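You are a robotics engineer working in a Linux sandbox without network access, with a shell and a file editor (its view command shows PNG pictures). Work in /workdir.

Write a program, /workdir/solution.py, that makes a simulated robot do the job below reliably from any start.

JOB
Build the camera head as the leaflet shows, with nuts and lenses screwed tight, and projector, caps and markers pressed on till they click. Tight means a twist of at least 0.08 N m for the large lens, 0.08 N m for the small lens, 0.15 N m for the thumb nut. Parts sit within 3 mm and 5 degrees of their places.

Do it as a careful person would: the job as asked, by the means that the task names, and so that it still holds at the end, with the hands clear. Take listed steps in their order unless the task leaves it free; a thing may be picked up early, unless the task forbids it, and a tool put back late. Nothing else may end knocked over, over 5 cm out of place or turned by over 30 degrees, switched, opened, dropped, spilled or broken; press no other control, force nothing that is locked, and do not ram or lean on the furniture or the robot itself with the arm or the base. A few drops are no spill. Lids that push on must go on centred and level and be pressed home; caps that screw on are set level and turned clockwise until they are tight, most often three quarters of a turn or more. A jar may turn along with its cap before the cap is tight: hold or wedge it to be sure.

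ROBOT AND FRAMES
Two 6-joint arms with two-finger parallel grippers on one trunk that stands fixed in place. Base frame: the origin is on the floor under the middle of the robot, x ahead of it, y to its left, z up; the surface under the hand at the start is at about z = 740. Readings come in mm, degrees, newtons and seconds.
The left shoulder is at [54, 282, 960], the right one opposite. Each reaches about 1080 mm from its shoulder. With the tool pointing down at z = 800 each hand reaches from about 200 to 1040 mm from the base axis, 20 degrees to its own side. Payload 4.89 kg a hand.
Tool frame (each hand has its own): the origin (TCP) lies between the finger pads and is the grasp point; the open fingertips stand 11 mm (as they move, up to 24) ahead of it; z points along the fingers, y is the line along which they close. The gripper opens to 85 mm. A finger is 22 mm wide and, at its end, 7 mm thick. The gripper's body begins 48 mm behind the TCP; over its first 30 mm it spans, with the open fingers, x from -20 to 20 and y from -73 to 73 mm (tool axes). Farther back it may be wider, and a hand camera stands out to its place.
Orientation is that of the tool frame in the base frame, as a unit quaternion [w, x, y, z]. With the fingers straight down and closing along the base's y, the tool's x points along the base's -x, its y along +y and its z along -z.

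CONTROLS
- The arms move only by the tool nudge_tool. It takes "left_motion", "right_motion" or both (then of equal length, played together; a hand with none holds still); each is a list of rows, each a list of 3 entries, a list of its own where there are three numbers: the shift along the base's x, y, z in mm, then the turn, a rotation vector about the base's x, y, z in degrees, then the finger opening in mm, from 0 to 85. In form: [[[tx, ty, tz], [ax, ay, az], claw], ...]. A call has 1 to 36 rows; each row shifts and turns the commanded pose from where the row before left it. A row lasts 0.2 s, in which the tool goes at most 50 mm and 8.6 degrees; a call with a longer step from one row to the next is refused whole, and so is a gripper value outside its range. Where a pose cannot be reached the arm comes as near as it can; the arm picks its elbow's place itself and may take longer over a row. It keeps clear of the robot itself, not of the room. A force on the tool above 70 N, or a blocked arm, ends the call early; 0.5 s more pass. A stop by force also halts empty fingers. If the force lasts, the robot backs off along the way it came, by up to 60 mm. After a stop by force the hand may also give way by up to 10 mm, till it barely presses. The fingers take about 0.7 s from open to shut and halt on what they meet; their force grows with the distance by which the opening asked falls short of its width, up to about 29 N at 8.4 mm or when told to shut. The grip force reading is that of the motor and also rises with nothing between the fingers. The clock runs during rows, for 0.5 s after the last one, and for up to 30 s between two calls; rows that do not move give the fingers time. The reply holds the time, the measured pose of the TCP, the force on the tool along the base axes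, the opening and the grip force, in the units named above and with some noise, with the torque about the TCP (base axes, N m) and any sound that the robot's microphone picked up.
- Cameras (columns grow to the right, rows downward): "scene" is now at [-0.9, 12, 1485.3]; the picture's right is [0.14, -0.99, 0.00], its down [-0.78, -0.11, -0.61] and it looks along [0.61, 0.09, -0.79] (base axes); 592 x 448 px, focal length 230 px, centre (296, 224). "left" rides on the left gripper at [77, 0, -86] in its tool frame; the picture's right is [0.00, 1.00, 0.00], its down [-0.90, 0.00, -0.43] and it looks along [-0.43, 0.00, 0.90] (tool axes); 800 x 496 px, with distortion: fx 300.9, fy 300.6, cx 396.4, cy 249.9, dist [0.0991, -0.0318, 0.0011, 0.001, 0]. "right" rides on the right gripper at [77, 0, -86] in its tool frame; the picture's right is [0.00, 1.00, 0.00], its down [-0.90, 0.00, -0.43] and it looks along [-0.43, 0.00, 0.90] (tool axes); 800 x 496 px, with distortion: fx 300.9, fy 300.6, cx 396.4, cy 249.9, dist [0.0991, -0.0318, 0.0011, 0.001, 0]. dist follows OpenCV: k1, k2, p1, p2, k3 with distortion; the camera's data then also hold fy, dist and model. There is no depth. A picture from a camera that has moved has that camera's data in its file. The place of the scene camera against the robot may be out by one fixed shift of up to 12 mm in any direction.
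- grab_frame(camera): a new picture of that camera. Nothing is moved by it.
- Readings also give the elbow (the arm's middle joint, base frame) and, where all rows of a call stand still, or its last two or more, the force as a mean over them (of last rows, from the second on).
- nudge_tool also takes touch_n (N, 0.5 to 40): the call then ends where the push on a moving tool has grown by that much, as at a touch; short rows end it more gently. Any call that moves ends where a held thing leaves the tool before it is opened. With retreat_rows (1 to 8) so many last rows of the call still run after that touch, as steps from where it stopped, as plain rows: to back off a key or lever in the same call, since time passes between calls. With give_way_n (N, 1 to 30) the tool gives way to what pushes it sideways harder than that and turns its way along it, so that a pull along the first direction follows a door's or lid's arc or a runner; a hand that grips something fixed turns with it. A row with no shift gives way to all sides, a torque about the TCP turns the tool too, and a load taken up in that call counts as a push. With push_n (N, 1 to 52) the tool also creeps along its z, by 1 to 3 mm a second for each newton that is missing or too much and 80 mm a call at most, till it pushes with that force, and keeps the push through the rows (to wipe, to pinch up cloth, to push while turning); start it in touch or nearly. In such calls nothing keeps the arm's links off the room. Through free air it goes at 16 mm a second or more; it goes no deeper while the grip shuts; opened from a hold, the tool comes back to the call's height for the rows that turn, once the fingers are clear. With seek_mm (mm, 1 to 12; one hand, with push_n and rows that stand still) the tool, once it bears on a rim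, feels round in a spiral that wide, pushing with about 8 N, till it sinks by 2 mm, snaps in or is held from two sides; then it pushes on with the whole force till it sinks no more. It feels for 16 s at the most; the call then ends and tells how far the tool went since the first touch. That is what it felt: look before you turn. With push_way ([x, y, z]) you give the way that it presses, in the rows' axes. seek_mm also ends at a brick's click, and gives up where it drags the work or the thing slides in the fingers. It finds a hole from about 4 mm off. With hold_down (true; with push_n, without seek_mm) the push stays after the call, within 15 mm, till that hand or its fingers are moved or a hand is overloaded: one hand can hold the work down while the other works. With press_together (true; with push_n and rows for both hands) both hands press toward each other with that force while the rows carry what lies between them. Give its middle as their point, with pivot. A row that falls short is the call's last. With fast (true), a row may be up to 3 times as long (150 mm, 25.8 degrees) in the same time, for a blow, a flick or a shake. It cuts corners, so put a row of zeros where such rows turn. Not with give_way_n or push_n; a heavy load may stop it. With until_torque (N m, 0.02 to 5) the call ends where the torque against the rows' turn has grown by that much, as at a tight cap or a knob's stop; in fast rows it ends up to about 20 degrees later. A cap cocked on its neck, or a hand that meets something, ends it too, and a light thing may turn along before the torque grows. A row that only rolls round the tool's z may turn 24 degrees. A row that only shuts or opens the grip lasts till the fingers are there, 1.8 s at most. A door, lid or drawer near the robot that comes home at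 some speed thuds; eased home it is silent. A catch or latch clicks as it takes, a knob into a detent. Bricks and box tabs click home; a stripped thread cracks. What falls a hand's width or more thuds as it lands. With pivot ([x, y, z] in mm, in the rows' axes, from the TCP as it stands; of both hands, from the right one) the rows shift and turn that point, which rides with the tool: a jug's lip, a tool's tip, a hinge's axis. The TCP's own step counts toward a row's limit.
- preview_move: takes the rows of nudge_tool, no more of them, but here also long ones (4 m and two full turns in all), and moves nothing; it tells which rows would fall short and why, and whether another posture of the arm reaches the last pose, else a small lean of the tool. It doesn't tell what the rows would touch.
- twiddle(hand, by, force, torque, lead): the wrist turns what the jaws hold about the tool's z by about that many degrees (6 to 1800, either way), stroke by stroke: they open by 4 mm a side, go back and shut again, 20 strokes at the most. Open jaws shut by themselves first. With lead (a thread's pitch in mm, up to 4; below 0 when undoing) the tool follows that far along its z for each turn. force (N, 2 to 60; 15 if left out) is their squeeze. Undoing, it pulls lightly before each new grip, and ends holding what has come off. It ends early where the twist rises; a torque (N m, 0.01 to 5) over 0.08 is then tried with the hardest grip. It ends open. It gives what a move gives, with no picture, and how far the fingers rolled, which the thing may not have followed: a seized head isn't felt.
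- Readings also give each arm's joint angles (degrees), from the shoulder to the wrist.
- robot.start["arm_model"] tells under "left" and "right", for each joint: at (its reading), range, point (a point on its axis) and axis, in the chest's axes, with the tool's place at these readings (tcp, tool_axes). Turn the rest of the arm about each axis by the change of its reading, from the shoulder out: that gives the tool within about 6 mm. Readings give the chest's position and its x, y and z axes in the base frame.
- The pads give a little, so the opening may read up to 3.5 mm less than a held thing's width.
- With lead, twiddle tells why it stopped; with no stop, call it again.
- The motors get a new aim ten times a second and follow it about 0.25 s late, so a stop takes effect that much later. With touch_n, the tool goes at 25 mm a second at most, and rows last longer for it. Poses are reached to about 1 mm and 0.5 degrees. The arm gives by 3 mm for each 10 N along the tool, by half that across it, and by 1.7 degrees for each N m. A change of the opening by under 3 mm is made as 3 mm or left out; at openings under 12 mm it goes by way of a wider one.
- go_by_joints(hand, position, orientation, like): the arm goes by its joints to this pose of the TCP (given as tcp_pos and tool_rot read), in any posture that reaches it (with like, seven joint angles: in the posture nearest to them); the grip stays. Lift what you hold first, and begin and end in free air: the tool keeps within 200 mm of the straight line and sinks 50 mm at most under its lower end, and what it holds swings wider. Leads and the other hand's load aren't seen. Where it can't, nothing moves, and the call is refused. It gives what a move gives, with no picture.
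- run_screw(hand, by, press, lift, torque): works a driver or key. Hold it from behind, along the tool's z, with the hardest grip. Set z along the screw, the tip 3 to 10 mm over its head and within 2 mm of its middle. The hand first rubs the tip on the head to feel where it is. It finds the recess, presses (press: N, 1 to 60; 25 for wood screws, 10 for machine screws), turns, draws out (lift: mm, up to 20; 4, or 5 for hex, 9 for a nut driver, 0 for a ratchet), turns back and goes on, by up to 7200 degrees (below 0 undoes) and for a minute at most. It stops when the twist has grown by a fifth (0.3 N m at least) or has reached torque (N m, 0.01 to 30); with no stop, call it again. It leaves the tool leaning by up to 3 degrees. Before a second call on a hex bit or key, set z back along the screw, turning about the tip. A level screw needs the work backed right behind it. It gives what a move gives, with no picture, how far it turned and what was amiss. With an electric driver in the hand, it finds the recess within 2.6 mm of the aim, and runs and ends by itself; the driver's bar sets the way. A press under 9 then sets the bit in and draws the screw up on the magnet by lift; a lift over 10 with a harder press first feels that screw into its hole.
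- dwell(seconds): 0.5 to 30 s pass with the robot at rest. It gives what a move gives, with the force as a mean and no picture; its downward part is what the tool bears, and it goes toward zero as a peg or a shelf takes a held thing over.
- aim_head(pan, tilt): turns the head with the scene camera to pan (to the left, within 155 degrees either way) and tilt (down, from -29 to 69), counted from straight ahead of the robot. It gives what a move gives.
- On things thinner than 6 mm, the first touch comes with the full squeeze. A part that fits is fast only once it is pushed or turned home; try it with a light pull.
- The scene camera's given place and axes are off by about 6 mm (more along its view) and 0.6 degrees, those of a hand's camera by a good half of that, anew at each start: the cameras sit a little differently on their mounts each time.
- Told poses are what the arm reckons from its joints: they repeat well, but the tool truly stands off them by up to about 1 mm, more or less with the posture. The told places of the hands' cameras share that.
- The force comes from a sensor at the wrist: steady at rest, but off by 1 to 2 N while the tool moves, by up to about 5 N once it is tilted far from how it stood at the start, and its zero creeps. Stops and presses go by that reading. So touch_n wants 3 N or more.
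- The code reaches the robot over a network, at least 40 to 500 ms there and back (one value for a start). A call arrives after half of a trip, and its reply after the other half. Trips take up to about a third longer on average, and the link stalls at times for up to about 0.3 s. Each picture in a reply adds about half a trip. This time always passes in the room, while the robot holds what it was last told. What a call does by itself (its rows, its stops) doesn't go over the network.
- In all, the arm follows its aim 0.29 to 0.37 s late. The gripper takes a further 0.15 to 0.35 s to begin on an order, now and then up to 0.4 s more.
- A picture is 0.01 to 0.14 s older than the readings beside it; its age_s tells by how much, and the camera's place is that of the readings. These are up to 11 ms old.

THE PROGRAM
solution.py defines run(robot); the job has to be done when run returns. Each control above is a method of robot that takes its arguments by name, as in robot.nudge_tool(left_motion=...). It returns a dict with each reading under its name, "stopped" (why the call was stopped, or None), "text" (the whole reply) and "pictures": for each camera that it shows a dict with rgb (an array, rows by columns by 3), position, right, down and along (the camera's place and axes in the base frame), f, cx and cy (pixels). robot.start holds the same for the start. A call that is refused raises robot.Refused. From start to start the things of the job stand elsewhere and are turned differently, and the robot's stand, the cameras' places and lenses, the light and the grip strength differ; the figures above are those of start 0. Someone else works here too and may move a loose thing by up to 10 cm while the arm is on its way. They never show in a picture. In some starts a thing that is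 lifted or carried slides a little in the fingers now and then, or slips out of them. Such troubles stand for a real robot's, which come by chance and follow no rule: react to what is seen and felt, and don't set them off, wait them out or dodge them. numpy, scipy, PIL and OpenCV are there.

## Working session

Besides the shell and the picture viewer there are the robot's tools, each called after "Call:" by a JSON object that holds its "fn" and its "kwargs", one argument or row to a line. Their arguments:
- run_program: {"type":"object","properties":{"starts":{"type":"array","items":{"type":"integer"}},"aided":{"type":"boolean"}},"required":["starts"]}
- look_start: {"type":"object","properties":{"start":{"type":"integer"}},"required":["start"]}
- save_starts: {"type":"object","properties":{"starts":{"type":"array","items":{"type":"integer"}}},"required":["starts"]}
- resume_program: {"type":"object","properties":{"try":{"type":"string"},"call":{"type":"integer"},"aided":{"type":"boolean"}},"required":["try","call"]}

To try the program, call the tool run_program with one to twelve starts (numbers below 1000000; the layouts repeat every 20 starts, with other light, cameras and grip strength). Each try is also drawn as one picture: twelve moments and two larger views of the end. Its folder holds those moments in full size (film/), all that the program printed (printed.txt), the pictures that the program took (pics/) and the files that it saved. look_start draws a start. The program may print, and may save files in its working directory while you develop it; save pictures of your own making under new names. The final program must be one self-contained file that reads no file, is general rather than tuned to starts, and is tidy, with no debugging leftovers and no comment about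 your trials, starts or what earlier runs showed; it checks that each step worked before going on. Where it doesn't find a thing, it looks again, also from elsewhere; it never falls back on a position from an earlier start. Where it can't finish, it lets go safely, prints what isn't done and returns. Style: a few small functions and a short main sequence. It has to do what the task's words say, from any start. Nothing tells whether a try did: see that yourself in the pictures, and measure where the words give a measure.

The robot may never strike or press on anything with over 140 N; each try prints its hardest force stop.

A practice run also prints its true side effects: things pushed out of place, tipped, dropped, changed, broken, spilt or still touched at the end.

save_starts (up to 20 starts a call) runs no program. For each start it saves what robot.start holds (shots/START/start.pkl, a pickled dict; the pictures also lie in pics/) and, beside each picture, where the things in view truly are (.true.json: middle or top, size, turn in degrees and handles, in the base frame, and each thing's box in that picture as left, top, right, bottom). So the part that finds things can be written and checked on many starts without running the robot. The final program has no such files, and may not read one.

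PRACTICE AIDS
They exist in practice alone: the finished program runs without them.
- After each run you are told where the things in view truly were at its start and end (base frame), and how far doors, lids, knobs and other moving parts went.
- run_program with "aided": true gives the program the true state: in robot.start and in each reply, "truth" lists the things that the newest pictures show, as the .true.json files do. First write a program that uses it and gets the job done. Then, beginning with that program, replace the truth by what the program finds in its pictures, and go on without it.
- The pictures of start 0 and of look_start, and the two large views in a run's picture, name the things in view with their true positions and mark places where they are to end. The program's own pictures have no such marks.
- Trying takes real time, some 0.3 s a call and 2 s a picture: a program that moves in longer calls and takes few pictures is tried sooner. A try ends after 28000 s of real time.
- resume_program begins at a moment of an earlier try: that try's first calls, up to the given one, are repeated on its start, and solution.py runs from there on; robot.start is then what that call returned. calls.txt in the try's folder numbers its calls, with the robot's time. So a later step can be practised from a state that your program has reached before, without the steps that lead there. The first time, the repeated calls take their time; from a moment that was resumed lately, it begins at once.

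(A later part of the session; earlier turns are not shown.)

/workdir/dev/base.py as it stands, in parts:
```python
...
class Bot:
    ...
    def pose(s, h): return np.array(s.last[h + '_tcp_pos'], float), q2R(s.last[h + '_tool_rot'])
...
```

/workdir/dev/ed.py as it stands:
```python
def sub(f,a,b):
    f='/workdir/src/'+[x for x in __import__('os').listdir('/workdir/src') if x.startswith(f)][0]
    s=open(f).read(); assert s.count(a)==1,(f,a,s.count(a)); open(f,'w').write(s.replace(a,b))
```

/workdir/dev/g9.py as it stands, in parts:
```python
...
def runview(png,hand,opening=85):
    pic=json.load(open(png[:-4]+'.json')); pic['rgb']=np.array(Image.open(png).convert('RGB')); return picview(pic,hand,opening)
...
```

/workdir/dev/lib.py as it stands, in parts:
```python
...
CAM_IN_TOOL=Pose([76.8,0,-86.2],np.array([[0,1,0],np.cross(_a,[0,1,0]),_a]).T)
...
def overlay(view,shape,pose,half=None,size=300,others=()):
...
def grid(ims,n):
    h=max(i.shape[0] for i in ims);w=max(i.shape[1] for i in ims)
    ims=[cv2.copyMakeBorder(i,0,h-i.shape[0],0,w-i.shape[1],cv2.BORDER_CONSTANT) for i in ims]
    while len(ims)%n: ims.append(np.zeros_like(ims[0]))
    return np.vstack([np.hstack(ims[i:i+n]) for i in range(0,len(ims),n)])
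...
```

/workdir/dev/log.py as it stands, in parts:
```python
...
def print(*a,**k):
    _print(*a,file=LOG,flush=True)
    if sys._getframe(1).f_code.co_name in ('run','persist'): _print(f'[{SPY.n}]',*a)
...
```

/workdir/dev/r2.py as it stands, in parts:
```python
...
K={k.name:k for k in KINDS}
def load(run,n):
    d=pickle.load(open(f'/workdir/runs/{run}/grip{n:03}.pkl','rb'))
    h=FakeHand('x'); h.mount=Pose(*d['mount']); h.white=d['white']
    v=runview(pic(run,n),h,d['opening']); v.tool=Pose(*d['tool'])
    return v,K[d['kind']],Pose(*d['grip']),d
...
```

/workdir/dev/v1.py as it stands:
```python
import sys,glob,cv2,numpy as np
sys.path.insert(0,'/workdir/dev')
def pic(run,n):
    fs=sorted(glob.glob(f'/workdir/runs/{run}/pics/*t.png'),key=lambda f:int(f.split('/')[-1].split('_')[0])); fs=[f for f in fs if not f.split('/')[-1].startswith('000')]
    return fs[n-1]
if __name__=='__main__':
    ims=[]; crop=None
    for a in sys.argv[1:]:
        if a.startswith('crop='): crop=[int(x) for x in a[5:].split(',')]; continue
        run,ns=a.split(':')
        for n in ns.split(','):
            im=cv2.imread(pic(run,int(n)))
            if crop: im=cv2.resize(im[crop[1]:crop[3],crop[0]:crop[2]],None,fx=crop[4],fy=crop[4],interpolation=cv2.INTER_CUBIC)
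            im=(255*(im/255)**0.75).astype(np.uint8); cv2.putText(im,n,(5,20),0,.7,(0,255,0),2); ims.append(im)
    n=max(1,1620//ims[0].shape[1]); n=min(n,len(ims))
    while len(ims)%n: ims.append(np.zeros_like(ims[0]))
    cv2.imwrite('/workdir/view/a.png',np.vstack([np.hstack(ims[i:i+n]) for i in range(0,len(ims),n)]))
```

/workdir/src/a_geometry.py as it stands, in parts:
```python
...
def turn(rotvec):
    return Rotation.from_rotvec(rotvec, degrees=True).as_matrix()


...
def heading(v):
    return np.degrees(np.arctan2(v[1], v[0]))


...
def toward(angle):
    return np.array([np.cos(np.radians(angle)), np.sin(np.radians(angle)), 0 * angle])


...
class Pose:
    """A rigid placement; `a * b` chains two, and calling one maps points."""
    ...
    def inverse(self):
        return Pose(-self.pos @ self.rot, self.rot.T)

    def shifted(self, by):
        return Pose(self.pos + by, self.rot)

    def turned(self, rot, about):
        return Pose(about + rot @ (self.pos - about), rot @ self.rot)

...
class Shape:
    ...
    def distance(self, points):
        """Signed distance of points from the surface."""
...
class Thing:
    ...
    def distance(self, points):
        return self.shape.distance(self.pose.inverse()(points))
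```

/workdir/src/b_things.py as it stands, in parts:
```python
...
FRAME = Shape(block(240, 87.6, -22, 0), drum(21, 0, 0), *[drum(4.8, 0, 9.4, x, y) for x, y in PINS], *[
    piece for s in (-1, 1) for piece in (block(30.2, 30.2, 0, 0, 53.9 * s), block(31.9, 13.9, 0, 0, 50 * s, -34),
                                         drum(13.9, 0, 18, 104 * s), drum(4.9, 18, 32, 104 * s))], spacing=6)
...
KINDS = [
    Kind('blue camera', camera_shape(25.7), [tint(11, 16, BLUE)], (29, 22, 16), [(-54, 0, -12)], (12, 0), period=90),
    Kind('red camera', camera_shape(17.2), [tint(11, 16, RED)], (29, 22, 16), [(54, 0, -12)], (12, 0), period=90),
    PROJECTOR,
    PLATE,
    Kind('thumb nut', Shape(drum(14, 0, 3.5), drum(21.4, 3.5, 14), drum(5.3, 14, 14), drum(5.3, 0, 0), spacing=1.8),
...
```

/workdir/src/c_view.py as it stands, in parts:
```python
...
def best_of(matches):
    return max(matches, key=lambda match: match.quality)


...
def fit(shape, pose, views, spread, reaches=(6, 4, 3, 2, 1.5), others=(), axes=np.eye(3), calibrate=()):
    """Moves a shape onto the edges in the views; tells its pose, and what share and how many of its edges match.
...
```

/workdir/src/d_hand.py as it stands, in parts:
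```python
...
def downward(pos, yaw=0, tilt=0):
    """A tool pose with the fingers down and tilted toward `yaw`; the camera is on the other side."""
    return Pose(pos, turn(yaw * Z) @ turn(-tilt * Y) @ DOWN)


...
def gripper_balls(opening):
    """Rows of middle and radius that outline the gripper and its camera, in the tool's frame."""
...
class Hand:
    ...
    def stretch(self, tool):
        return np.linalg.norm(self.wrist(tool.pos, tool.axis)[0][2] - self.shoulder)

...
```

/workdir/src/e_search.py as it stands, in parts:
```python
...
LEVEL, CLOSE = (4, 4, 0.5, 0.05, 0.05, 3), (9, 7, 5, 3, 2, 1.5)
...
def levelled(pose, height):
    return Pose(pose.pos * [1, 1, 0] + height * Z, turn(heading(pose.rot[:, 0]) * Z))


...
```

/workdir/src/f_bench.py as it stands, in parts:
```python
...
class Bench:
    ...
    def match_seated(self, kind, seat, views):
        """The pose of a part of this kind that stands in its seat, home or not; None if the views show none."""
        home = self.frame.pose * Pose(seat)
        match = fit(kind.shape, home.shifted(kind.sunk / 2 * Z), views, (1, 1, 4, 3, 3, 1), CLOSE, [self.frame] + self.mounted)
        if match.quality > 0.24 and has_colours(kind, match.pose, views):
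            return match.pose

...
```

View /workdir/view/a.png

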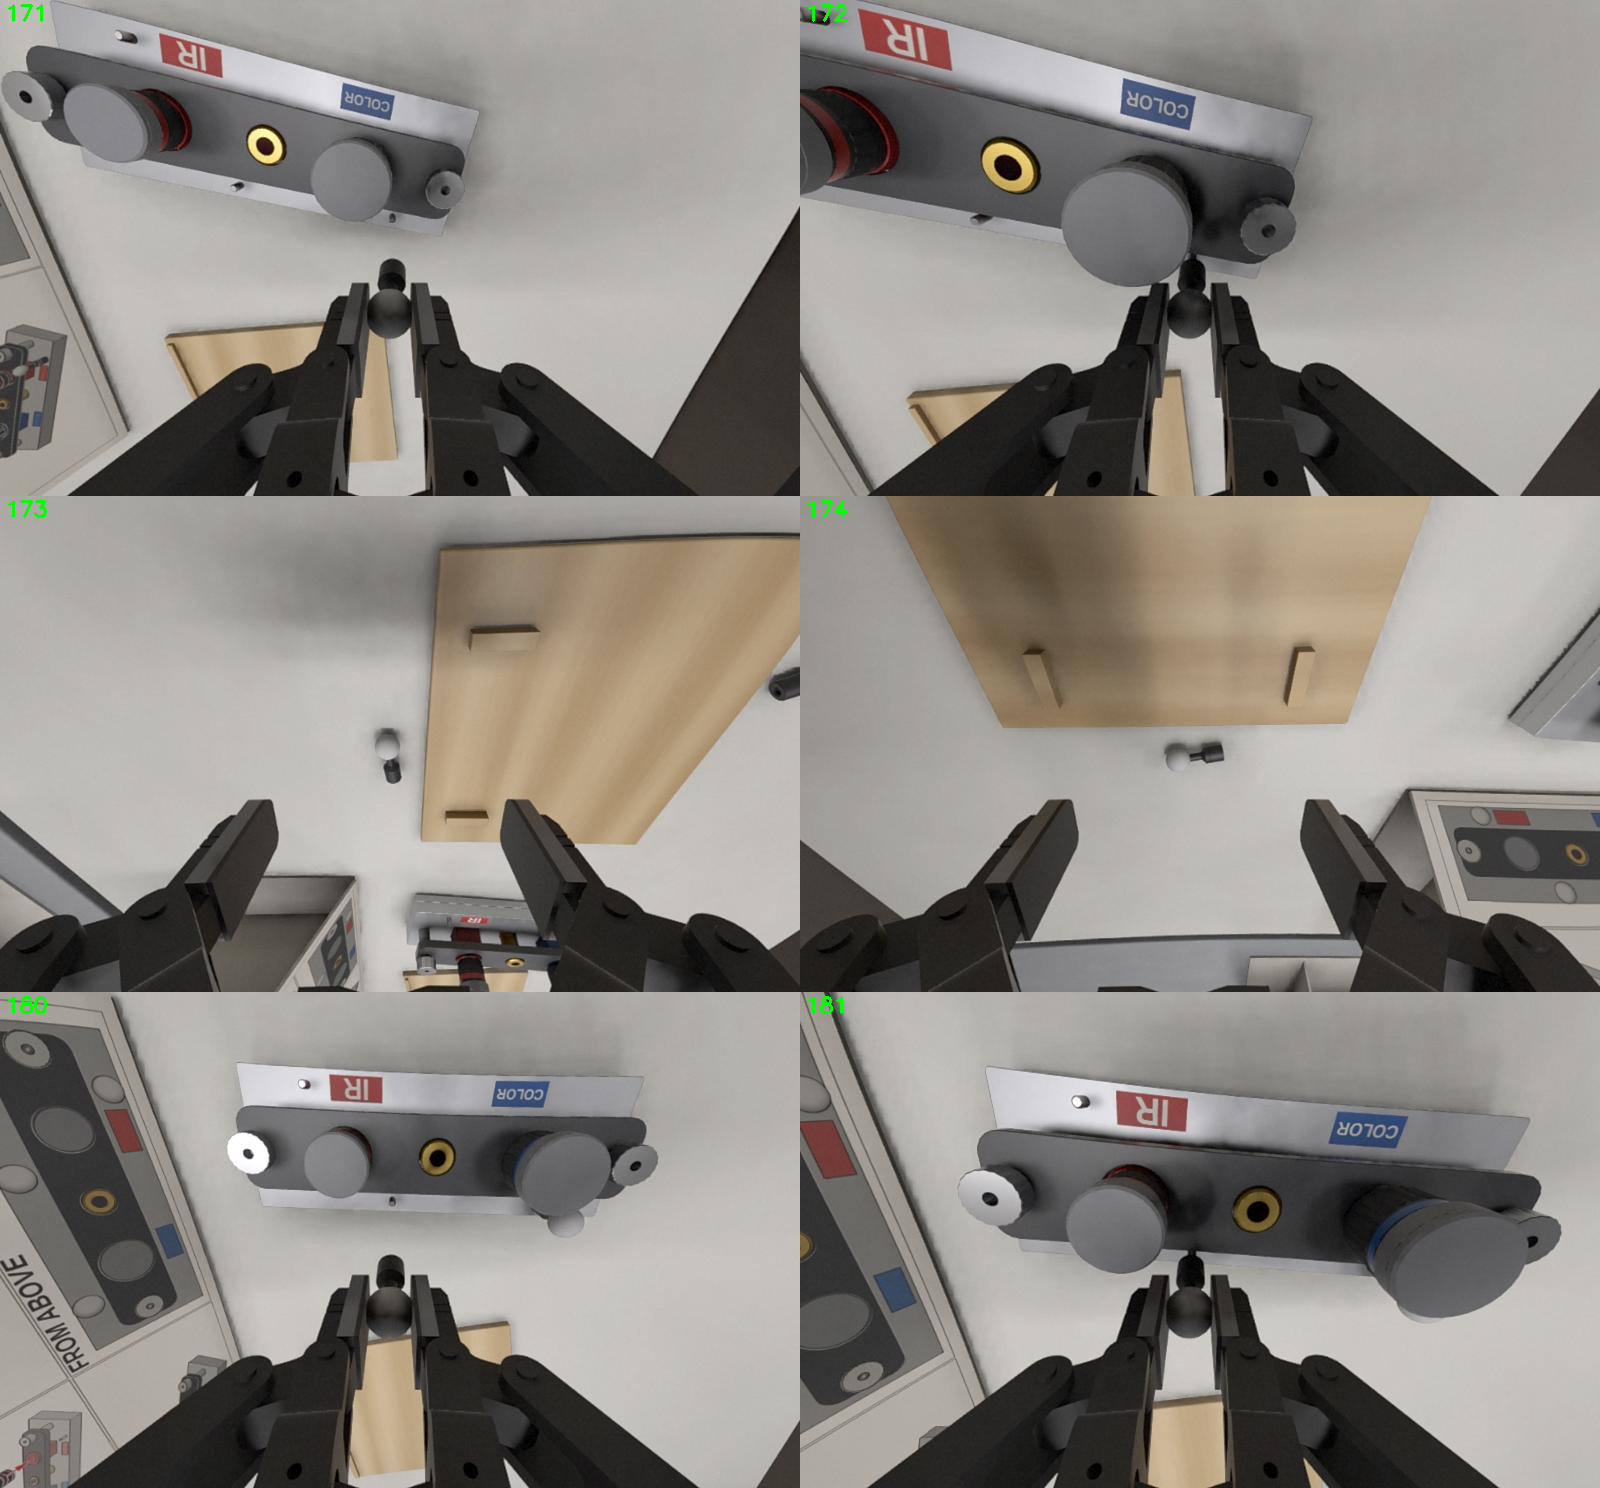

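```bash
cd /workdir && sed -n 560,604p runs/026_start101/calls.txt | cut -c1-220; grep -l "FRAME OFF" runs/02[4-6]_*/log.txt | while read f; do echo $f; grep -B30 "FRAME OFF" $f | grep "^==\|FRAME OFF" | cut -c1-120; done
```

```text
560 1763.3 s nudge_tool
561 1766.8 s nudge_tool
562 1767.1 s grab_frame
563 1768.9 s nudge_tool
564 1774.0 s nudge_tool
565 1776.1 s nudge_tool
566 1778.2 s nudge_tool
567 1780.2 s nudge_tool
568 1782.0 s nudge_tool
569 1784.1 s nudge_tool
570 1788.8 s nudge_tool
571 1789.0 s grab_frame
572 1792.8 s nudge_tool
573 1793.0 s grab_frame
574 1798.8 s nudge_tool
575 1802.8 s nudge_tool
576 1803.0 s grab_frame
577 1805.7 s nudge_tool
578 1807.2 s nudge_tool
579 1808.6 s nudge_tool
580 1814.1 s nudge_tool
581 1818.7 s nudge_tool
582 1819.0 s grab_frame
583 1820.4 s nudge_tool
584 1822.2 s nudge_tool
585 1824.9 s nudge_tool
586 1826.4 s nudge_tool
587 1828.4 s nudge_tool
588 1832.2 s nudge_tool
589 1832.4 s grab_frame
590 1836.2 s nudge_tool
591 1836.4 s grab_frame
592 1840.5 s nudge_tool
593 1843.2 s nudge_tool
594 1843.4 s grab_frame
595 1845.9 s nudge_tool
596 1847.6 s nudge_tool
597 1849.0 s nudge_tool
598 1853.0 s nudge_tool
599 1853.2 s grab_frame
600 1858.8 s nudge_tool
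601 1862.3 s nudge_tool
602 1862.5 s grab_frame
603 1864.5 s nudge_tool
604 1867.6 s nudge_tool
runs/025_start82/log.txt
== blue camera [-54.   0. -12.] call 47 t 103 cpu 87
== red camera [ 54.   0. -12.] call 71 t 198 cpu 89
    FRAME OFF [-3.5 -2.2  0. ] 0.4 TRUE d[ 0.4  1.  16. ] tilt 0
runs/026_start101/log.txt
== tracking marker [26. 35.  0.] call 569 t 1784 cpu 478
    FRAME OFF [  0.6 -10.3   0. ] 3.2 
```

```bash
cd /workdir/dev && cat s6.py | head -40; cat r2.py | head -30; ls ../runs/026_start101/pics | sed -n 340,350p
```

```text
"""replay of any survey: run:lastpic ; prints candidates near the layout's true places"""
from s1 import *
import lib
def later(run,last):
    b,views,close=load(run)
    if last>22:
        R,Lh=b.hands; views=[runview(pic(run,last-13+i),R if i<5 else Lh) for i in range(14)]; close=[]
        for v in views: v.tool=v.told*CAM_IN_TOOL.inverse()
        f=f'/workdir/dev/cache/{run}_{last}.pkl'; P=lambda p:(p.pos,p.rot)
        if not os.path.exists(f):
            b.find_fixtures(views)
            pickle.dump(dict(frame=P(b.frame.pose),plate=[P(t.pose) for t in b.loose]),open(f,'wb'))
        d=pickle.load(open(f,'rb')); b.frame=Thing(FRAME,Pose(*d['frame'])); b.loose=[Thing(PLATE.shape,Pose(*p),PLATE) for p in d['plate']]
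        for v in views: v.leaflet=b.leaflet
    return b,views,close
if __name__=='__main__':
  ims=[]
  for a in sys.argv[1:]:
    run,last,x,y=a.split(':'); b,views,close=later(run,int(last)); c=np.array([float(x),float(y),750]); V=views+close
    spots=find_blobs(views,TABLE+10,[b.frame,b.leaflet]+b.loose); spot=min(spots,key=lambda s:np.linalg.norm(s-c)); cl=nearest_views(V,spot,3)
    print(a,'spot',spot,[round(np.linalg.norm(v.camera.pos-spot)) for v in cl]); best=[]
    for k in KINDS:
        if k is PLATE: continue
        share=colour_share(cl,spot+grid_of(*[np.arange(-18,19,3)]*2,[0]),k.colours[0][1]); m=match_part(k,spot,cl,b.boards) if share>0.04 else None
        if m: print(f'   {k.name} share {share:.2f} q{m.quality:.2f} e{m.evidence:.0f}',m.pose(k.shape.middle).round(),round(angle_between(m.pose.axis,Z))); best.append((m.evidence,k,m))
    _,k,m=max(best,key=lambda o:o[0]); ims+=[overlay(v,k.shape,m.pose,half=45,size=260) for v in (cl*3)[:3]]
  cv2.imwrite('../view/a.png',grid(ims,6))
from lib import *
from g9 import runview
from v1 import pic
K={k.name:k for k in KINDS}
def load(run,n):
    d=pickle.load(open(f'/workdir/runs/{run}/grip{n:03}.pkl','rb'))
    h=FakeHand('x'); h.mount=Pose(*d['mount']); h.white=d['white']
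    v=runview(pic(run,n),h,d['opening']); v.tool=Pose(*d['tool'])
    return v,K[d['kind']],Pose(*d['grip']),d
if __name__=='__main__':
  ims=[]
  for a in sys.argv[1:]:
    run,ns=a.split(':')
    for n in map(int,ns.split(',')):
        v,k,grip,d=load(run,n); sh=k.shape; felt=v.tool*grip; axes=v.tool.rot
        m=fit(sh,felt,[v],(2,1,.3,.3,1,.3),CLOSE,axes=axes)
        o=max((fit(sh,felt.turned(turn(spin*axes[:,1]),felt(k.waist*Z)).shifted(-drop*Z),[v],(4,1,4,.5,10,.5),CLOSE,axes=axes) for drop,spin in grid_of([0,5,10],[-14,0,14])),key=lambda m:m.quality)
        ims+= [overlay(v,Shape(drum(1,0,sh.height)),felt,half=sh.extent*1.3,size=260),overlay(v,sh,m.pose,size=260),overlay(v,sh,o.pose,size=260)]; print(run,n,round(m.quality,2),round(m.evidence),round(o.quality,2),round(o.evidence))
  cv2.imwrite('/workdir/view/a.png',grid(ims,6))
595_right.png
602_right.json
602_right.png
604_right.json
604_right.png
607_right.json
607_right.png
612_right.json
612_right.png
615_right.json
615_right.png
```

```bash
cd /workdir/dev && cat > u1.py <<'EOF'
from r2 import *
run='026_start101'
v,k,grip,d=load(run,172)
fr=Pose([731.3,38.0,762],turn(-12.5*Z))
m=fit(FRAME,fr,[v],LEVEL,(10,7,5,3,2,1.5,1.5)); print(172,m.pose.pos,heading(m.pose.rot[:,0]),m.quality); fr=m.pose
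tool=v.tool; print('tool',tool.pos,'y axis in frame',fr.rot.T@tool.rot[:,1], 'x', fr.rot.T@tool.rot[:,0])
caps=[Thing(K['large lens cap'].shape,fr*Pose([-54,0,58])),Thing(K['large lens'].shape,fr*Pose([-54,0,25]))]
for z in (813,):
  t=Pose(tool.pos*[1,1,0]+z*Z,tool.rot)
  for op in (19,30):
    b=gripper_balls(op); P=t(b[:,:3]); print(op,[ (c.distance(P)-b[:,3]).min().round(1) for c in caps])
v2=runview(pic(run,173),v.hand,85)
ims=[overlay(v2,FRAME,fr,size=700)]
v3,_,_,_=load(run,181)
m=fit(FRAME,Pose([731.1,27.6,762],turn(-9*Z)),[v3],LEVEL,(10,7,5,3,2,1.5,1.5)); print(181,m.pose.pos,heading(m.pose.rot[:,0]),m.quality)
ims.append(overlay(v2,FRAME,m.pose,size=700))
cv2.imwrite('/workdir/view/a.png',grid(ims,2))
EOF
python3 u1.py
```

```text
172 [730.59265322  36.78357663 761.86476417] -11.323140481897912 0.22243496286863437
tool [658.91258854  86.35590735 832.26919099] y axis in frame [-0.97844689 -0.20646001  0.00399301] x [ 0.20648718 -0.9784133   0.00839408]
19 [np.float64(4.8), np.float64(7.7)]
30 [np.float64(5.2), np.float64(8.2)]
181 [731.05692921  26.48726167 762.26481342] -8.106441021296531 0.21238915696421012
```

View /workdir/view/a.png

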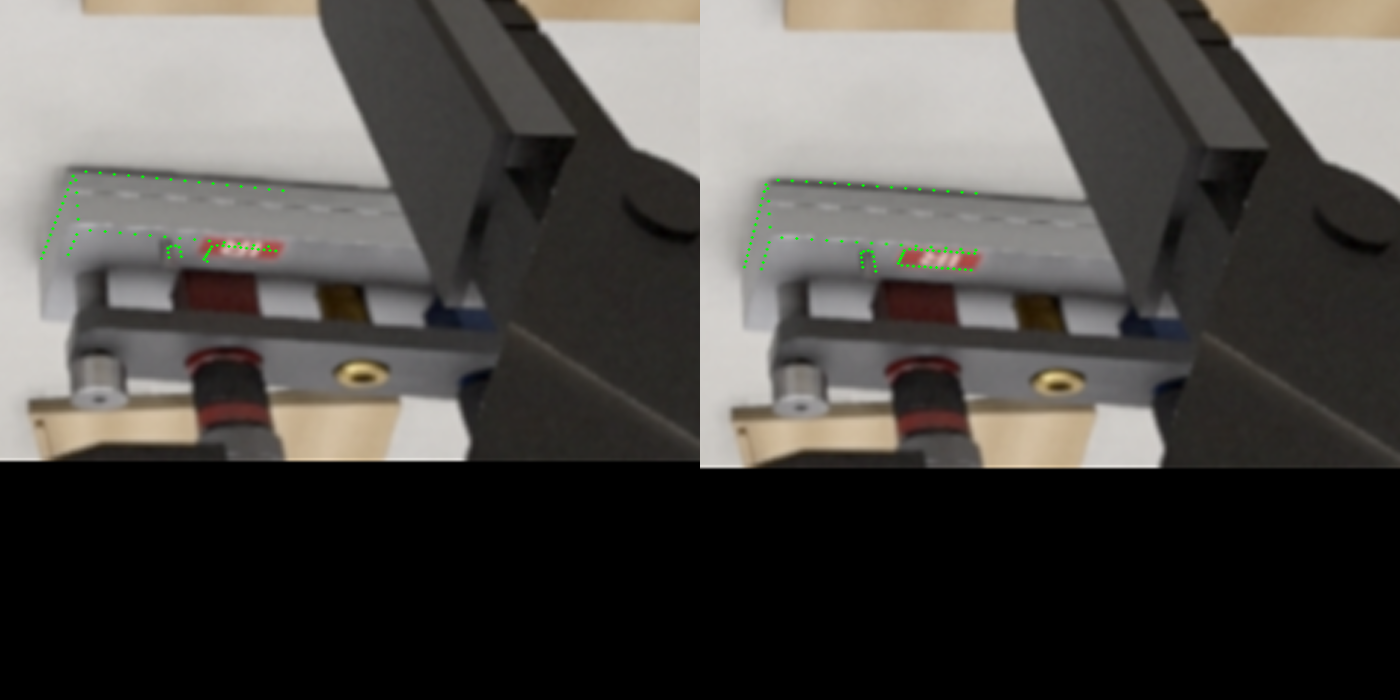

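```bash
cd /workdir/dev && cat lib.py | head -60; grep -h "match_seated" ../runs/02[4-6]_*/log.txt | awk '{print $3,$5,$6,$7,$8,$9}' | sort | awk 'NR%1==0' | head -150 | cut -c1-60 | column -c 200
```

```text
import glob,pickle,sys,time,json
import numpy as np, cv2
def loadsrc(g,upto='z'):
    for f in sorted(glob.glob('/workdir/src/*.py')):
        if f.split('/')[-1][0]<=upto: exec(compile(open(f).read(),f,'exec'),g)
loadsrc(globals(),globals().get('UPTO','z'))
_a=np.array([-0.43,0,0.9028]);_a/=np.linalg.norm(_a)
CAM_IN_TOOL=Pose([76.8,0,-86.2],np.array([[0,1,0],np.cross(_a,[0,1,0]),_a]).T)
class FakeHand:
    def __init__(s,name): s.name=name; s.mount=Pose(); s.opening=85; s.pose=Pose(); s.bracket=CAM_IN_TOOL
def mkview(path,hand,opening=85):
    pic=pickle.load(open(path,'rb'))[0]
    return picview(pic,hand,opening)
def picview(pic,hand,opening=85):
    axes=np.array([pic['right'],pic['down'],pic['along']],float).T
    hand.pose=Pose(pic['position'],Rotation.from_matrix(axes).as_matrix())*CAM_IN_TOOL.inverse(); hand.opening=pic.get('width',opening)
    return View(pic,hand)
def overlay(view,shape,pose,half=None,size=300,others=()):
    P,uv,n=view.edges(shape,pose,others)
    c=view.project(pose(shape.height/2*Z))
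    d=np.linalg.norm(pose.pos-view.camera.pos)
    hp=(half or shape.extent*1.3)*300/d*1.1
    k=size/(2*hp); M=np.array([[k,0,size/2-k*c[0]],[0,k,size/2-k*c[1]]])
    im=cv2.warpAffine((255*(np.clip(view.image[:,:,::-1],0,255)/255)**0.7).astype(np.uint8),M,(size,size),flags=cv2.INTER_CUBIC)
    for u in uv: cv2.circle(im,tuple(int(x) for x in np.round((u*k+M[:,2])*16)),14,(0,255,0),-1,cv2.LINE_AA,4)
    return im
def grid(ims,n):
    h=max(i.shape[0] for i in ims);w=max(i.shape[1] for i in ims)
    ims=[cv2.copyMakeBorder(i,0,h-i.shape[0],0,w-i.shape[1],cv2.BORDER_CONSTANT) for i in ims]
    while len(ims)%n: ims.append(np.zeros_like(ims[0]))
    return np.vstack([np.hstack(ims[i:i+n]) for i in range(0,len(ims),n)])
def pp(p): return f'{np.round(p.pos,2)} yaw {heading(p.rot[:,0]):.2f} axis {np.round(p.axis,3)}'
def mp(m): return f'{np.round(m.pos,2)} {np.round(rotvec_of(m.rot),2)}'
np.set_printoptions(suppress=True,linewidth=200)
def survey(run):
    H={'l':FakeHand('left'),'r':FakeHand('right')}
    S=[mkview(f,H[f.split('/')[-1][1]]) for f in sorted(glob.glob(run+'/s[lr]?.pkl'))]
    C=[mkview(f,H[f.split('/')[-1][1]]) for f in sorted(glob.glob(run+'/c[lr]?.pkl'))]
    return H,S,C,pickle.load(open(run+'/truth.pkl','rb'))
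RUNS={int(r.split('start')[1]):r for r in glob.glob('/workdir/runs/00[68]_start*')}
def allrows(shape,eye): return np.vstack([shape.creases]+[e for s in shape.solids for e in shape.outlines_of(*s,eye)])
def tune(build,par,free,data,spread,iters=(3,2,1.5,1.5),refit=True):
    """data: list of [views, pose]"""
    par={k:v+0.0137*(i+1) for i,(k,v) in enumerate(par.items())}
    for reach in iters:
        S=build(**par); J=[];M=[];W=[]
        for n,d in enumerate(data):
            if refit: d[1]=fit(S,d[1],d[0],spread,(reach,reach))[0]
            pose=d[1]
            for v in d[0]:
                eye=pose.inverse()(v.camera.pos); A=allrows(S,eye)
                P,pull,miss,cl=edge_terms(v,S,pose,(),reach)
                if not len(P): continue
                idx=np.linalg.norm(pose(A[:,:3])[None]-P[:,None],axis=2).argmin(1)
                cols=[]
                for k in free:
                    for e in (1e-3,-1e-3):
                        B=allrows(build(**{**par,k:par[k]+e}),eye)
                        if len(B)==len(A): break
                    cols.append((((B-A)[idx,:3]@pose.rot.T)*pull).sum(1)/e)bash: column: command not found
```

```bash
cd /workdir/dev && cat > u2.py <<'EOF'
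# all post-mount checks of unfastened parts: with and without measuring the frame first
from r2 import *
import re
rows=[]
for f in sorted(glob.glob('/workdir/runs/02[4-6]_*/log.txt')):
    run=f.split('/')[-2]; kind=None; last=None; seat=None
    for l in open(f):
        m=re.match(r'== (.*) \[(.*)\] call',l)
        if m: kind=m[1]; seat=np.array(m[2].split(),float); last=None
        m=re.match(r'\s+grip pic(\d+)',l)
        if m: last=int(m[1])
        m=re.match(r'\s+lowered to \S+ off .* at \[(.*)\]',l)
        if m: at=np.array(m[1].split(),float)
        m=re.match(r'\s+match_seated pic(\d+) q(\S+) e\S+ d\[(.*)\] a(\S+)',l)
        if m and last and int(m[1])==last+2: rows.append((run,kind,last,float(m[2]),np.array(m[3].split(),float),float(m[4])))
import collections
for k in ('blue camera','red camera','clamp plate'):
    R=[r for r in rows if r[1]==k]
    q=np.array([r[3] for r in R]); a=np.array([r[5] for r in R]); d=np.array([r[4] for r in R])
    print(k,len(R),'q',np.percentile(q,[0,10,50]),'a',np.percentile(a,[50,90,100]),'dxy',np.percentile(np.hypot(*d[:,:2].T),[50,90,100]).round(1),'dz',np.percentile(abs(d[:,2]),[50,90,100]))
    for r in R:
        if r[3]<0.35 or r[5]>3 or abs(r[4][2])>1.8: print('   ',r)
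print([r for r in rows if r[1] not in ('blue camera','red camera','clamp plate')])
EOF
python3 u2.py; python3 v1.py 026_start101:73,74
```

```text
blue camera 36 q [0.42  0.465 0.525] a [0.55 0.9  1.1 ] dxy [0.4 1.  3.6] dz [0.3 0.6 0.9]
red camera 36 q [0.5   0.545 0.59 ] a [0.6 0.9 1.4] dxy [0.4 1.6 3.2] dz [0.3 0.6 0.7]
clamp plate 36 q [0.29  0.475 0.57 ] a [ 0.4   1.65 10.8 ] dxy [0.8 2.2 3. ] dz [0.2 0.5 3.4]
    ('025_start97', 'clamp plate', 87, 0.31, array([-0.1, -0.5,  1.8]), 1.4)
    ('026_start101', 'clamp plate', 72, 0.29, array([-2.1, -2.1,  3.4]), 10.8)
[('025_start58', 'tracking marker', 129, 0.04, array([ 0.3, -0.2,  4. ]), 0.1), ('026_start101', 'tracking marker', 181, 0.06, array([ 0.1, -0.2, -3.7]), 0.6)]
```

View /workdir/view/a.png

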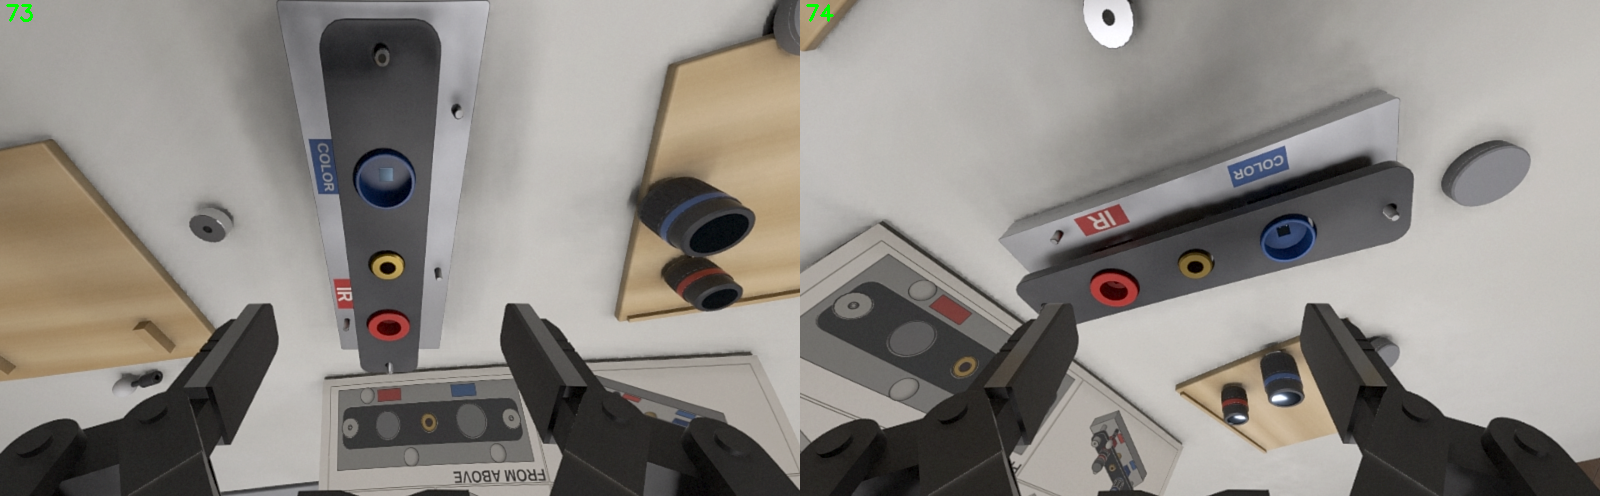

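```bash
cd /workdir/dev && cat > u3.py <<'EOF'
from r2 import *
import re
from multiprocessing import Pool
rows=[]
for f in sorted(glob.glob('/workdir/runs/02[4-6]_*/log.txt')):
    run=f.split('/')[-2]; kind=None; last=None; seat=None
    for l in open(f):
        m=re.match(r'== (.*) \[(.*)\] call',l)
        if m: kind=m[1]; seat=np.array(m[2].split(),float); last=None
        m=re.match(r'\s+grip pic(\d+)',l)
        if m: last=int(m[1])
        m=re.match(r'\s+lowered to \S+ off .* at \[(.*)\]',l)
        if m: at=np.array(m[1].split(),float)
        m=re.match(r'\s+match_seated pic(\d+) q(\S+) e\S+ d\[(.*)\] a(\S+)',l)
        if m and last and int(m[1])==last+2 and kind=='clamp plate': rows.append((run,kind,last,at,seat))
def one(r):
    run,kind,last,at,seat=r
    v,k,grip,d=load(run,last); P=v.tool*grip; home=levelled(P,0); home.pos=at
    views=[runview(pic(run,last+i),v.hand,85) for i in (1,2)]
    for w in views: w.tool=w.told*CAM_IN_TOOL.inverse()
    fr=home*Pose(-seat); hid=[Thing(FRAME,fr)]+[Thing(kk.shape,fr*Pose(kk.seats[0])) for kk in KINDS[:3]]
    out=[]
    for sh in (0*X,2*X,2*Y,-2*X,-2*Y):
        h=home.shifted(sh)
        a=fit(k.shape,h,views,(1,1,4,3,3,1),CLOSE,hid)
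        lv=fit(k.shape,h,views,(3,3,.3,.3,.3,1),CLOSE,hid)
        b=best_of([a,fit(k.shape,lv.pose,views,(1,1,4,3,3,1),CLOSE,hid)])
        out.append((a.quality,a.pose.pos[2]-at[2],b.quality,b.pose.pos[2]-at[2]))
    return run,np.array(out)
with Pool(6) as p: res=p.map(one,rows)
A=np.vstack([o for _,o in res])
for name,(q,z) in (('old',(0,1)),('new',(2,3))): print(name,'fail',((A[:,q]<.24)|(abs(A[:,z])>2.5)).sum(),'of',len(A),'q',np.percentile(A[:,q],[0,5,50]).round(2),'dz',np.percentile(abs(A[:,z]),[50,95,100]).round(1))
for run,o in res:
    if (o[:,2]<.4).any() or (abs(o[:,3])>1.5).any(): print(run,o.round(2).tolist())
EOF
python3 u3.py
```

```text
old fail 3 of 180 q [0.18 0.37 0.57] dz [0.2 0.8 3.5]
new fail 0 of 180 q [0.27 0.43 0.58] dz [0.2 0.6 1.7]
025_start97 [[0.29, 1.72, 0.29, 1.72], [0.28, 0.1, 0.28, 0.1], [0.27, 1.75, 0.28, 0.22], [0.18, 1.03, 0.27, 0.39], [0.3, 1.1, 0.3, 1.1]]
```

```bash
cd /workdir/dev && grep -A22 "== clamp plate" ../runs/025_start97/log.txt | cut -c1-220 | head -60; python3 v1.py 025_start97:88,89
```

```text
== clamp plate [ 0.  0. 18.] call 221 t 466 cpu 189
    inspect pic80 q0.58 e126 d[ 0.  -0.4  1.1] a1.3 
    inspect pic80 q0.58 e126 d[ 0.  0. -0.] a0.1 
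  inspected right [ 916.3 -201.1  760.8] tilt 1 TRUE d[-1.3  0.1  0.2] tilt 0
  take call 226 pitch 20 least 42 open 62 cost 1.5 grip [-2.4 -0.  17.1]
    take pic81 q0.53 e86 d[-0.3  1.1  0.1] a0.3 TRUE d[-1.  -1.   0.1] tilt 0
    grip pic82 q0.59 best0.62 d[ 0.1 -0.4  0.2] a0.1 w45.9 TRUE d[-0.5  0.2  0.4] tilt 1
    match_frame pic82 q0.53 e66 d[2.  2.  0.2] a0.1 TRUE d[-1.6 -1.1 -0.2] tilt 0
    grip pic83 q0.55 best0.55 d[ 0.5  0.  -0.1] a0.1 w45.9 TRUE d[ 0.4 -0.6 -0.3] tilt 1
    match_frame pic83 q0.56 e53 d[-0.2 -0.1  0.4] a0.0 TRUE d[-1.4 -1.1 -0.4] tilt 0
      [239] nudge {'touch_n': 3.5} z 811.8 F [-0.1, 0.8, -0.3] Tz -0.01 w 45.9 stopped in row 9 (right hand): touch
    lowered to 15.1 off [0.7 0.5] at [827.4  87.1 780. ]
      [240] nudge {'push_n': 10, 'seek_mm': 4, 'push_way': [0, 0, -1]} z 805.9 F [-0.3, 1.5, 0.0] Tz -0.05 w 45.9 the right tool went since the first touch: [-1.4, -1.0, -6.1] | stopped in row 2 (right hand): sank
    grip pic84 q0.51 best0.62 d[-0.4  0.2 -0.1] a1.9 w45.9 TRUE d[-0.2  0.2 -0.3] tilt 3
    match_frame pic84 q0.52 e60 d[0.2 0.1 0.1] a0.0 TRUE d[-1.7 -1.1 -0.1] tilt 0
    grip pic85 q0.49 best0.53 d[ 0.4 -0.1  0.1] a1.0 w45.9 TRUE d[ 0.1 -0.9 -0.5] tilt 2
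    match_frame pic85 q0.55 e51 d[-0.1 -0.1  0.3] a0.0 TRUE d[-1.6 -1.  -0.3] tilt 0
      [248] nudge {'touch_n': 3.5} z 809.7 F [0.1, 1.3, 0.2] Tz 0.0 w 45.9 stopped in row 13 (right hand): touch
    lowered to 12.8 off [-0.4  0.1] at [827.6  87.  780. ]
      [249] nudge {'push_n': 10, 'seek_mm': 4, 'push_way': [0, 0, -1]} z 804.9 F [-0.1, 0.4, 0.3] Tz -0.01 w 45.9 the right tool went since the first touch: [-2.1, -2.1, -4.7] | stopped in row 2 (right hand): sank
    grip pic86 q0.45 best0.57 d[-0.3  0.1 -0. ] a1.0 w45.9 TRUE d[-0.9 -0.1 -1.4] tilt 2
    match_frame pic86 q0.51 e65 d[-0.1 -0.4  0.1] a0.0 TRUE d[-1.5 -0.6 -0.1] tilt 0
    grip pic87 q0.49 best0.50 d[ 0.3 -0.   0.1] a0.6 w45.9 TRUE d[ 0.  -0.4 -0.6] tilt 1
```

View /workdir/view/a.png

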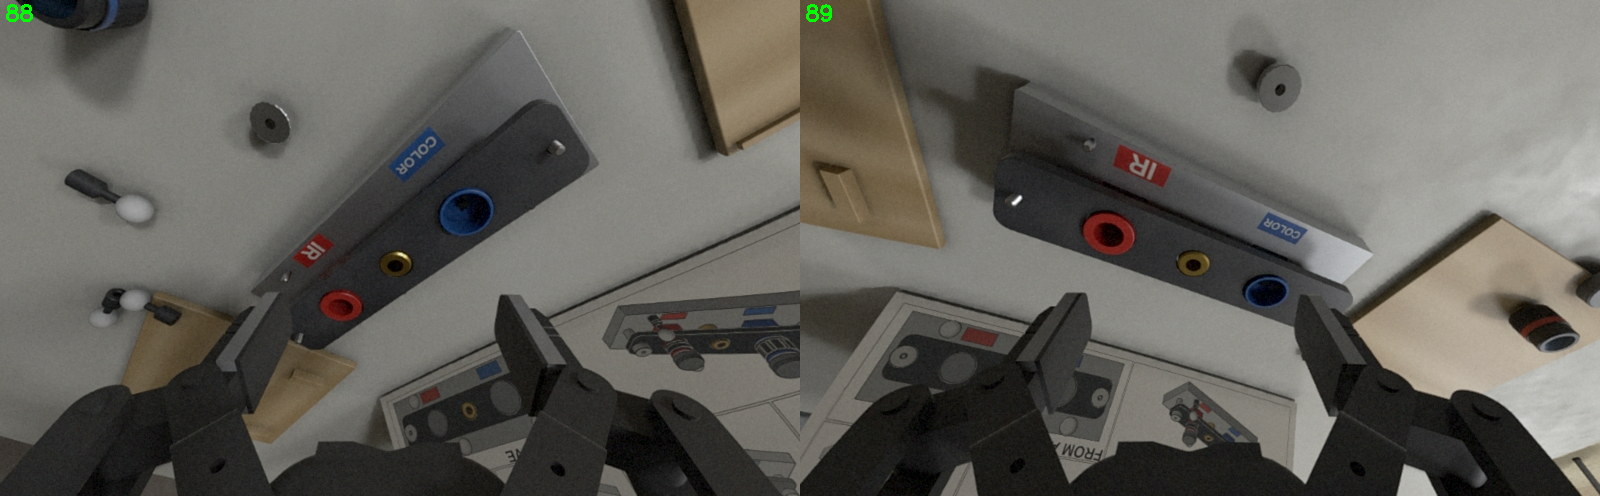

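```bash
cd /workdir/dev && cat > e1.py <<'EOF'
from ed import sub
sub('f','''        home = self.frame.pose * Pose(seat)
        match = fit(kind.shape, home.shifted(kind.sunk / 2 * Z), views, (1, 1, 4, 3, 3, 1), CLOSE, [self.frame] + self.mounted)
''','''        home, hiding = self.frame.pose * Pose(seat + kind.sunk / 2 * Z), [self.frame] + self.mounted
        starts = home, fit(kind.shape, home, views, (2, 2, 0.3, 0.3, 0.3, 1), CLOSE, hiding).pose
        match = best_of(fit(kind.shape, start, views, (1, 1, 4, 3, 3, 1), CLOSE, hiding) for start in starts)
''')
EOF
python3 e1.py; cat > u4.py <<'EOF'
from lib import *
class R: pass
def mk(side):
    h=Hand.__new__(Hand); h.side=side; h.sign=1 if side=='left' else -1; h.shoulder=np.array([60,420*h.sign,960]); return h
H=[mk('left'),mk('right')]
def worst(pose): return max(min(hand.stretch(downward(pose(seat) + (kind.tips + 64) * Z)) for hand in H) for kind in KINDS for seat in kind.seats)
for name,p in (('18',(865,-9,59)),('17',(844,77,-90)),('16',(809,-71,-88))):
    now=Pose([p[0],p[1],762],turn(p[2]*Z)); print(name,round(worst(now)))
    for length in (0,10,20,25,30,35,40):
        print('  ',length,[ (spin,round(min(worst(now.turned(turn(spin*Z),now.pos).shifted(length*toward(way))) for way in range(120,241,20)))) for spin in range(-20,21,10)])
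EOF
python3 u4.py; grep -h "middle" /dev/null; for r in ../runs/02[4-6]_start{78,97,98,58,117,118}; do [ -f $r/log.txt ] && echo $r && grep "survey call\|FRAME\|match_frame" $r/log.txt | head -8 | cut -c1-150; done 2>/dev/null | head -70
```

```text
18 856
   0 [(-20, 879), (-10, 868), (0, 856), (10, 842), (20, 828)]
   10 [(-20, 869), (-10, 858), (0, 846), (10, 832), (20, 818)]
   20 [(-20, 859), (-10, 848), (0, 836), (10, 822), (20, 808)]
   25 [(-20, 854), (-10, 843), (0, 831), (10, 817), (20, 803)]
   30 [(-20, 849), (-10, 838), (0, 826), (10, 812), (20, 798)]
   35 [(-20, 844), (-10, 833), (0, 821), (10, 807), (20, 793)]
   40 [(-20, 839), (-10, 828), (0, 816), (10, 802), (20, 788)]
17 800
   0 [(-20, 794), (-10, 798), (0, 800), (10, 801), (20, 813)]
   10 [(-20, 784), (-10, 788), (0, 790), (10, 791), (20, 803)]
   20 [(-20, 774), (-10, 778), (0, 780), (10, 782), (20, 794)]
   25 [(-20, 769), (-10, 773), (0, 775), (10, 778), (20, 789)]
   30 [(-20, 764), (-10, 768), (0, 770), (10, 774), (20, 784)]
   35 [(-20, 759), (-10, 763), (0, 765), (10, 769), (20, 779)]
   40 [(-20, 755), (-10, 758), (0, 760), (10, 765), (20, 774)]
16 784
   0 [(-20, 809), (-10, 799), (0, 784), (10, 769), (20, 762)]
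   10 [(-20, 799), (-10, 789), (0, 774), (10, 759), (20, 752)]
   20 [(-20, 789), (-10, 779), (0, 764), (10, 749), (20, 742)]
   25 [(-20, 784), (-10, 774), (0, 759), (10, 744), (20, 738)]
   30 [(-20, 779), (-10, 769), (0, 754), (10, 739), (20, 735)]
   35 [(-20, 774), (-10, 764), (0, 749), (10, 734), (20, 730)]
   40 [(-20, 769), (-10, 759), (0, 744), (10, 729), (20, 726)]
../runs/024_start78
    match_frame pic14 q0.57 e237 d[-1.4  1.7 -0.3] a0.6 TRUE d[1.4 0.3 0.3] tilt 0
    match_frame pic22 q0.55 e229 d[0.6 2.7 0. ] a0.7 TRUE d[-0.6 -0.7 -0. ] tilt 0
    match_frame pic22 q0.55 e229 d[0.7 0.9 0. ] a0.0 TRUE d[-0.6 -0.7 -0. ] tilt 0
  survey call 47 t 84 frame [865.6  -8.3 762. ] tilt 0.0 missing []
    match_frame pic23 q0.57 e158 d[-0.6 -1.1 -0.3] a0.0 TRUE d[-0.   0.4  0.3] tilt 0
    match_frame pic27 q0.16 e22 d[-0.2 -2.5  0. ] a1.5 TRUE d[ 9.3 -3.8 -0. ] tilt 0
    match_frame pic28 q0.16 e16 d[ 1.  -0.2 -0. ] a0.6 TRUE d[ 8.3 -3.6  0. ] tilt 0
    match_frame pic29 q0.17 e26 d[ 0.9 -0.3  0. ] a0.5 TRUE d[ 7.3 -3.2 -0. ] tilt 0
../runs/025_start97
  survey call 47 t 82 frame [844.6  77.7 762. ] tilt 0.0 missing []
    match_frame pic23 q0.54 e172 d[-0.2 -0.1  0.1] a0.0 TRUE d[-0.5 -0.5 -0.1] tilt 0
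    match_frame pic24 q0.47 e76 d[ 3.2 -0.8  0.1] a0.3 TRUE d[-0.   0.3 -0.1] tilt 0
    match_frame pic25 q0.47 e77 d[-0.1  0.1  0.1] a0.4 TRUE d[-0.8  0.4  0.9] tilt 0
    match_frame pic26 q0.47 e77 d[-0.3  0.2  0.1] a0.3 TRUE d[-0.6  0.3 -0.1] tilt 0
  survey call 118 t 230 frame [825.7  85.3 762. ] tilt 0.0 missing ['tracking marker']
    match_frame pic59 q0.54 e188 d[-0.  -0.5  0.2] a0.0 TRUE d[-0.7  0.2 -0.2] tilt 0
    match_frame pic60 q0.55 e155 d[-0.1  0.   0.3] a0.0 TRUE d[-0.6  0.1 -0.3] tilt 0
../runs/025_start98
  survey call 47 t 97 frame [864.3  -9.9 762. ] tilt 0.0 missing []
    match_frame pic23 q0.60 e173 d[ 0.3  0.2 -0.1] a0.1 TRUE d[0.5 0.7 0.1] tilt 0
    match_frame pic24 q0.50 e68 d[ 2.3 -1.7  0.1] a1.4 TRUE d[0.  0.9 0.9] tilt 0
    match_frame pic25 q0.55 e76 d[ 0.3 -1.   0.1] a0.3 TRUE d[0.1 1.2 0.9] tilt 0
    match_frame pic26 q0.53 e74 d[-0.4 -0.6  0. ] a0.0 TRUE d[-0.3  0.8 -0. ] tilt 0
    match_frame pic30 q0.68 e222 d[-0.1 -0.4 -0.1] a0.1 TRUE d[-0.2  1.2  0.1] tilt 0
    match_frame pic31 q0.65 e163 d[-0.  -0.  -0.1] a0.0 TRUE d[-0.2  1.2  0.1] tilt 0
    match_frame pic41 q0.70 e214 d[ 0.2 -0.   0.2] a0.1 TRUE d[-0.4  1.3 -0.2] tilt 0
../runs/025_start58
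  survey call 47 t 97 frame [864.   -8.6 762. ] tilt 0.0 missing []
    match_frame pic23 q0.52 e145 d[0.3 0.2 0.1] a0.1 TRUE d[ 0.7 -0.6 -0.1] tilt 0
    match_frame pic24 q0.41 e57 d[0.6 0.6 0.1] a1.1 TRUE d[-0.  -0.7  0.9] tilt 0
    match_frame pic25 q0.38 e52 d[-1.  -0.2  0.1] a0.2 TRUE d[ 0.6  0.  -0.1] tilt 0
    match_frame pic26 q0.38 e51 d[-0.9 -0.1  0.1] a0.6 TRUE d[ 0.5 -1.  -0.1] tilt 0
    match_frame pic30 q0.57 e177 d[-0.6 -0.7  0.1] a0.1 TRUE d[ 1.1 -0.3 -0.1] tilt 0
    match_frame pic31 q0.57 e137 d[0.1 0.  0.1] a0.0 TRUE d[ 1.1 -0.3 -0.1] tilt 0
    match_frame pic41 q0.44 e123 d[0.  0.3 0.2] a0.0 TRUE d[ 1.1 -0.6 -0.2] tilt 0
../runs/026_start117
  survey call 47 t 110 frame [842.4  77.8 762. ] tilt 0.0 missing ['tracking marker']
    match_frame pic23 q0.39 e111 d[-0.2 -0.6  0. ] a0.0 
    match_frame pic24 q0.42 e72 d[ 0.5 -0.7  0.2] a0.4 
    match_frame pic25 q0.37 e60 d[-0.2 -0.2  0.2] a0.3 
    match_frame pic26 q0.41 e68 d[0.1 0.3 0.2] a0.0 
    match_frame pic30 q0.49 e162 d[-0.1 -0.1  0.1] a0.1 
    match_frame pic31 q0.49 e134 d[-0.   0.1  0.2] a0.0 
  survey call 140 t 356 frame [827.1  91.1 762. ] tilt 0.0 missing ['tracking marker']
../runs/026_start118
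  survey call 47 t 83 frame [865.4  -7.9 762. ] tilt 0.0 missing []
    match_frame pic23 q0.63 e184 d[-0.  -0.2 -0.1] a0.0 
    match_frame pic24 q0.57 e84 d[ 1.8 -1.3 -0.3] a1.0 
    match_frame pic25 q0.57 e84 d[ 0.7 -1.2 -0.3] a0.5 
    match_frame pic26 q0.56 e83 d[-0.2 -0.6 -0.2] a0.0 
    match_frame pic30 q0.69 e216 d[-1.5  0.7 -0. ] a0.2 
    match_frame pic31 q0.66 e160 d[ 0.1 -0.   0. ] a0.0 
    match_frame pic41 q0.63 e181 d[ 0.1  0.4 -0.1] a0.1 
```

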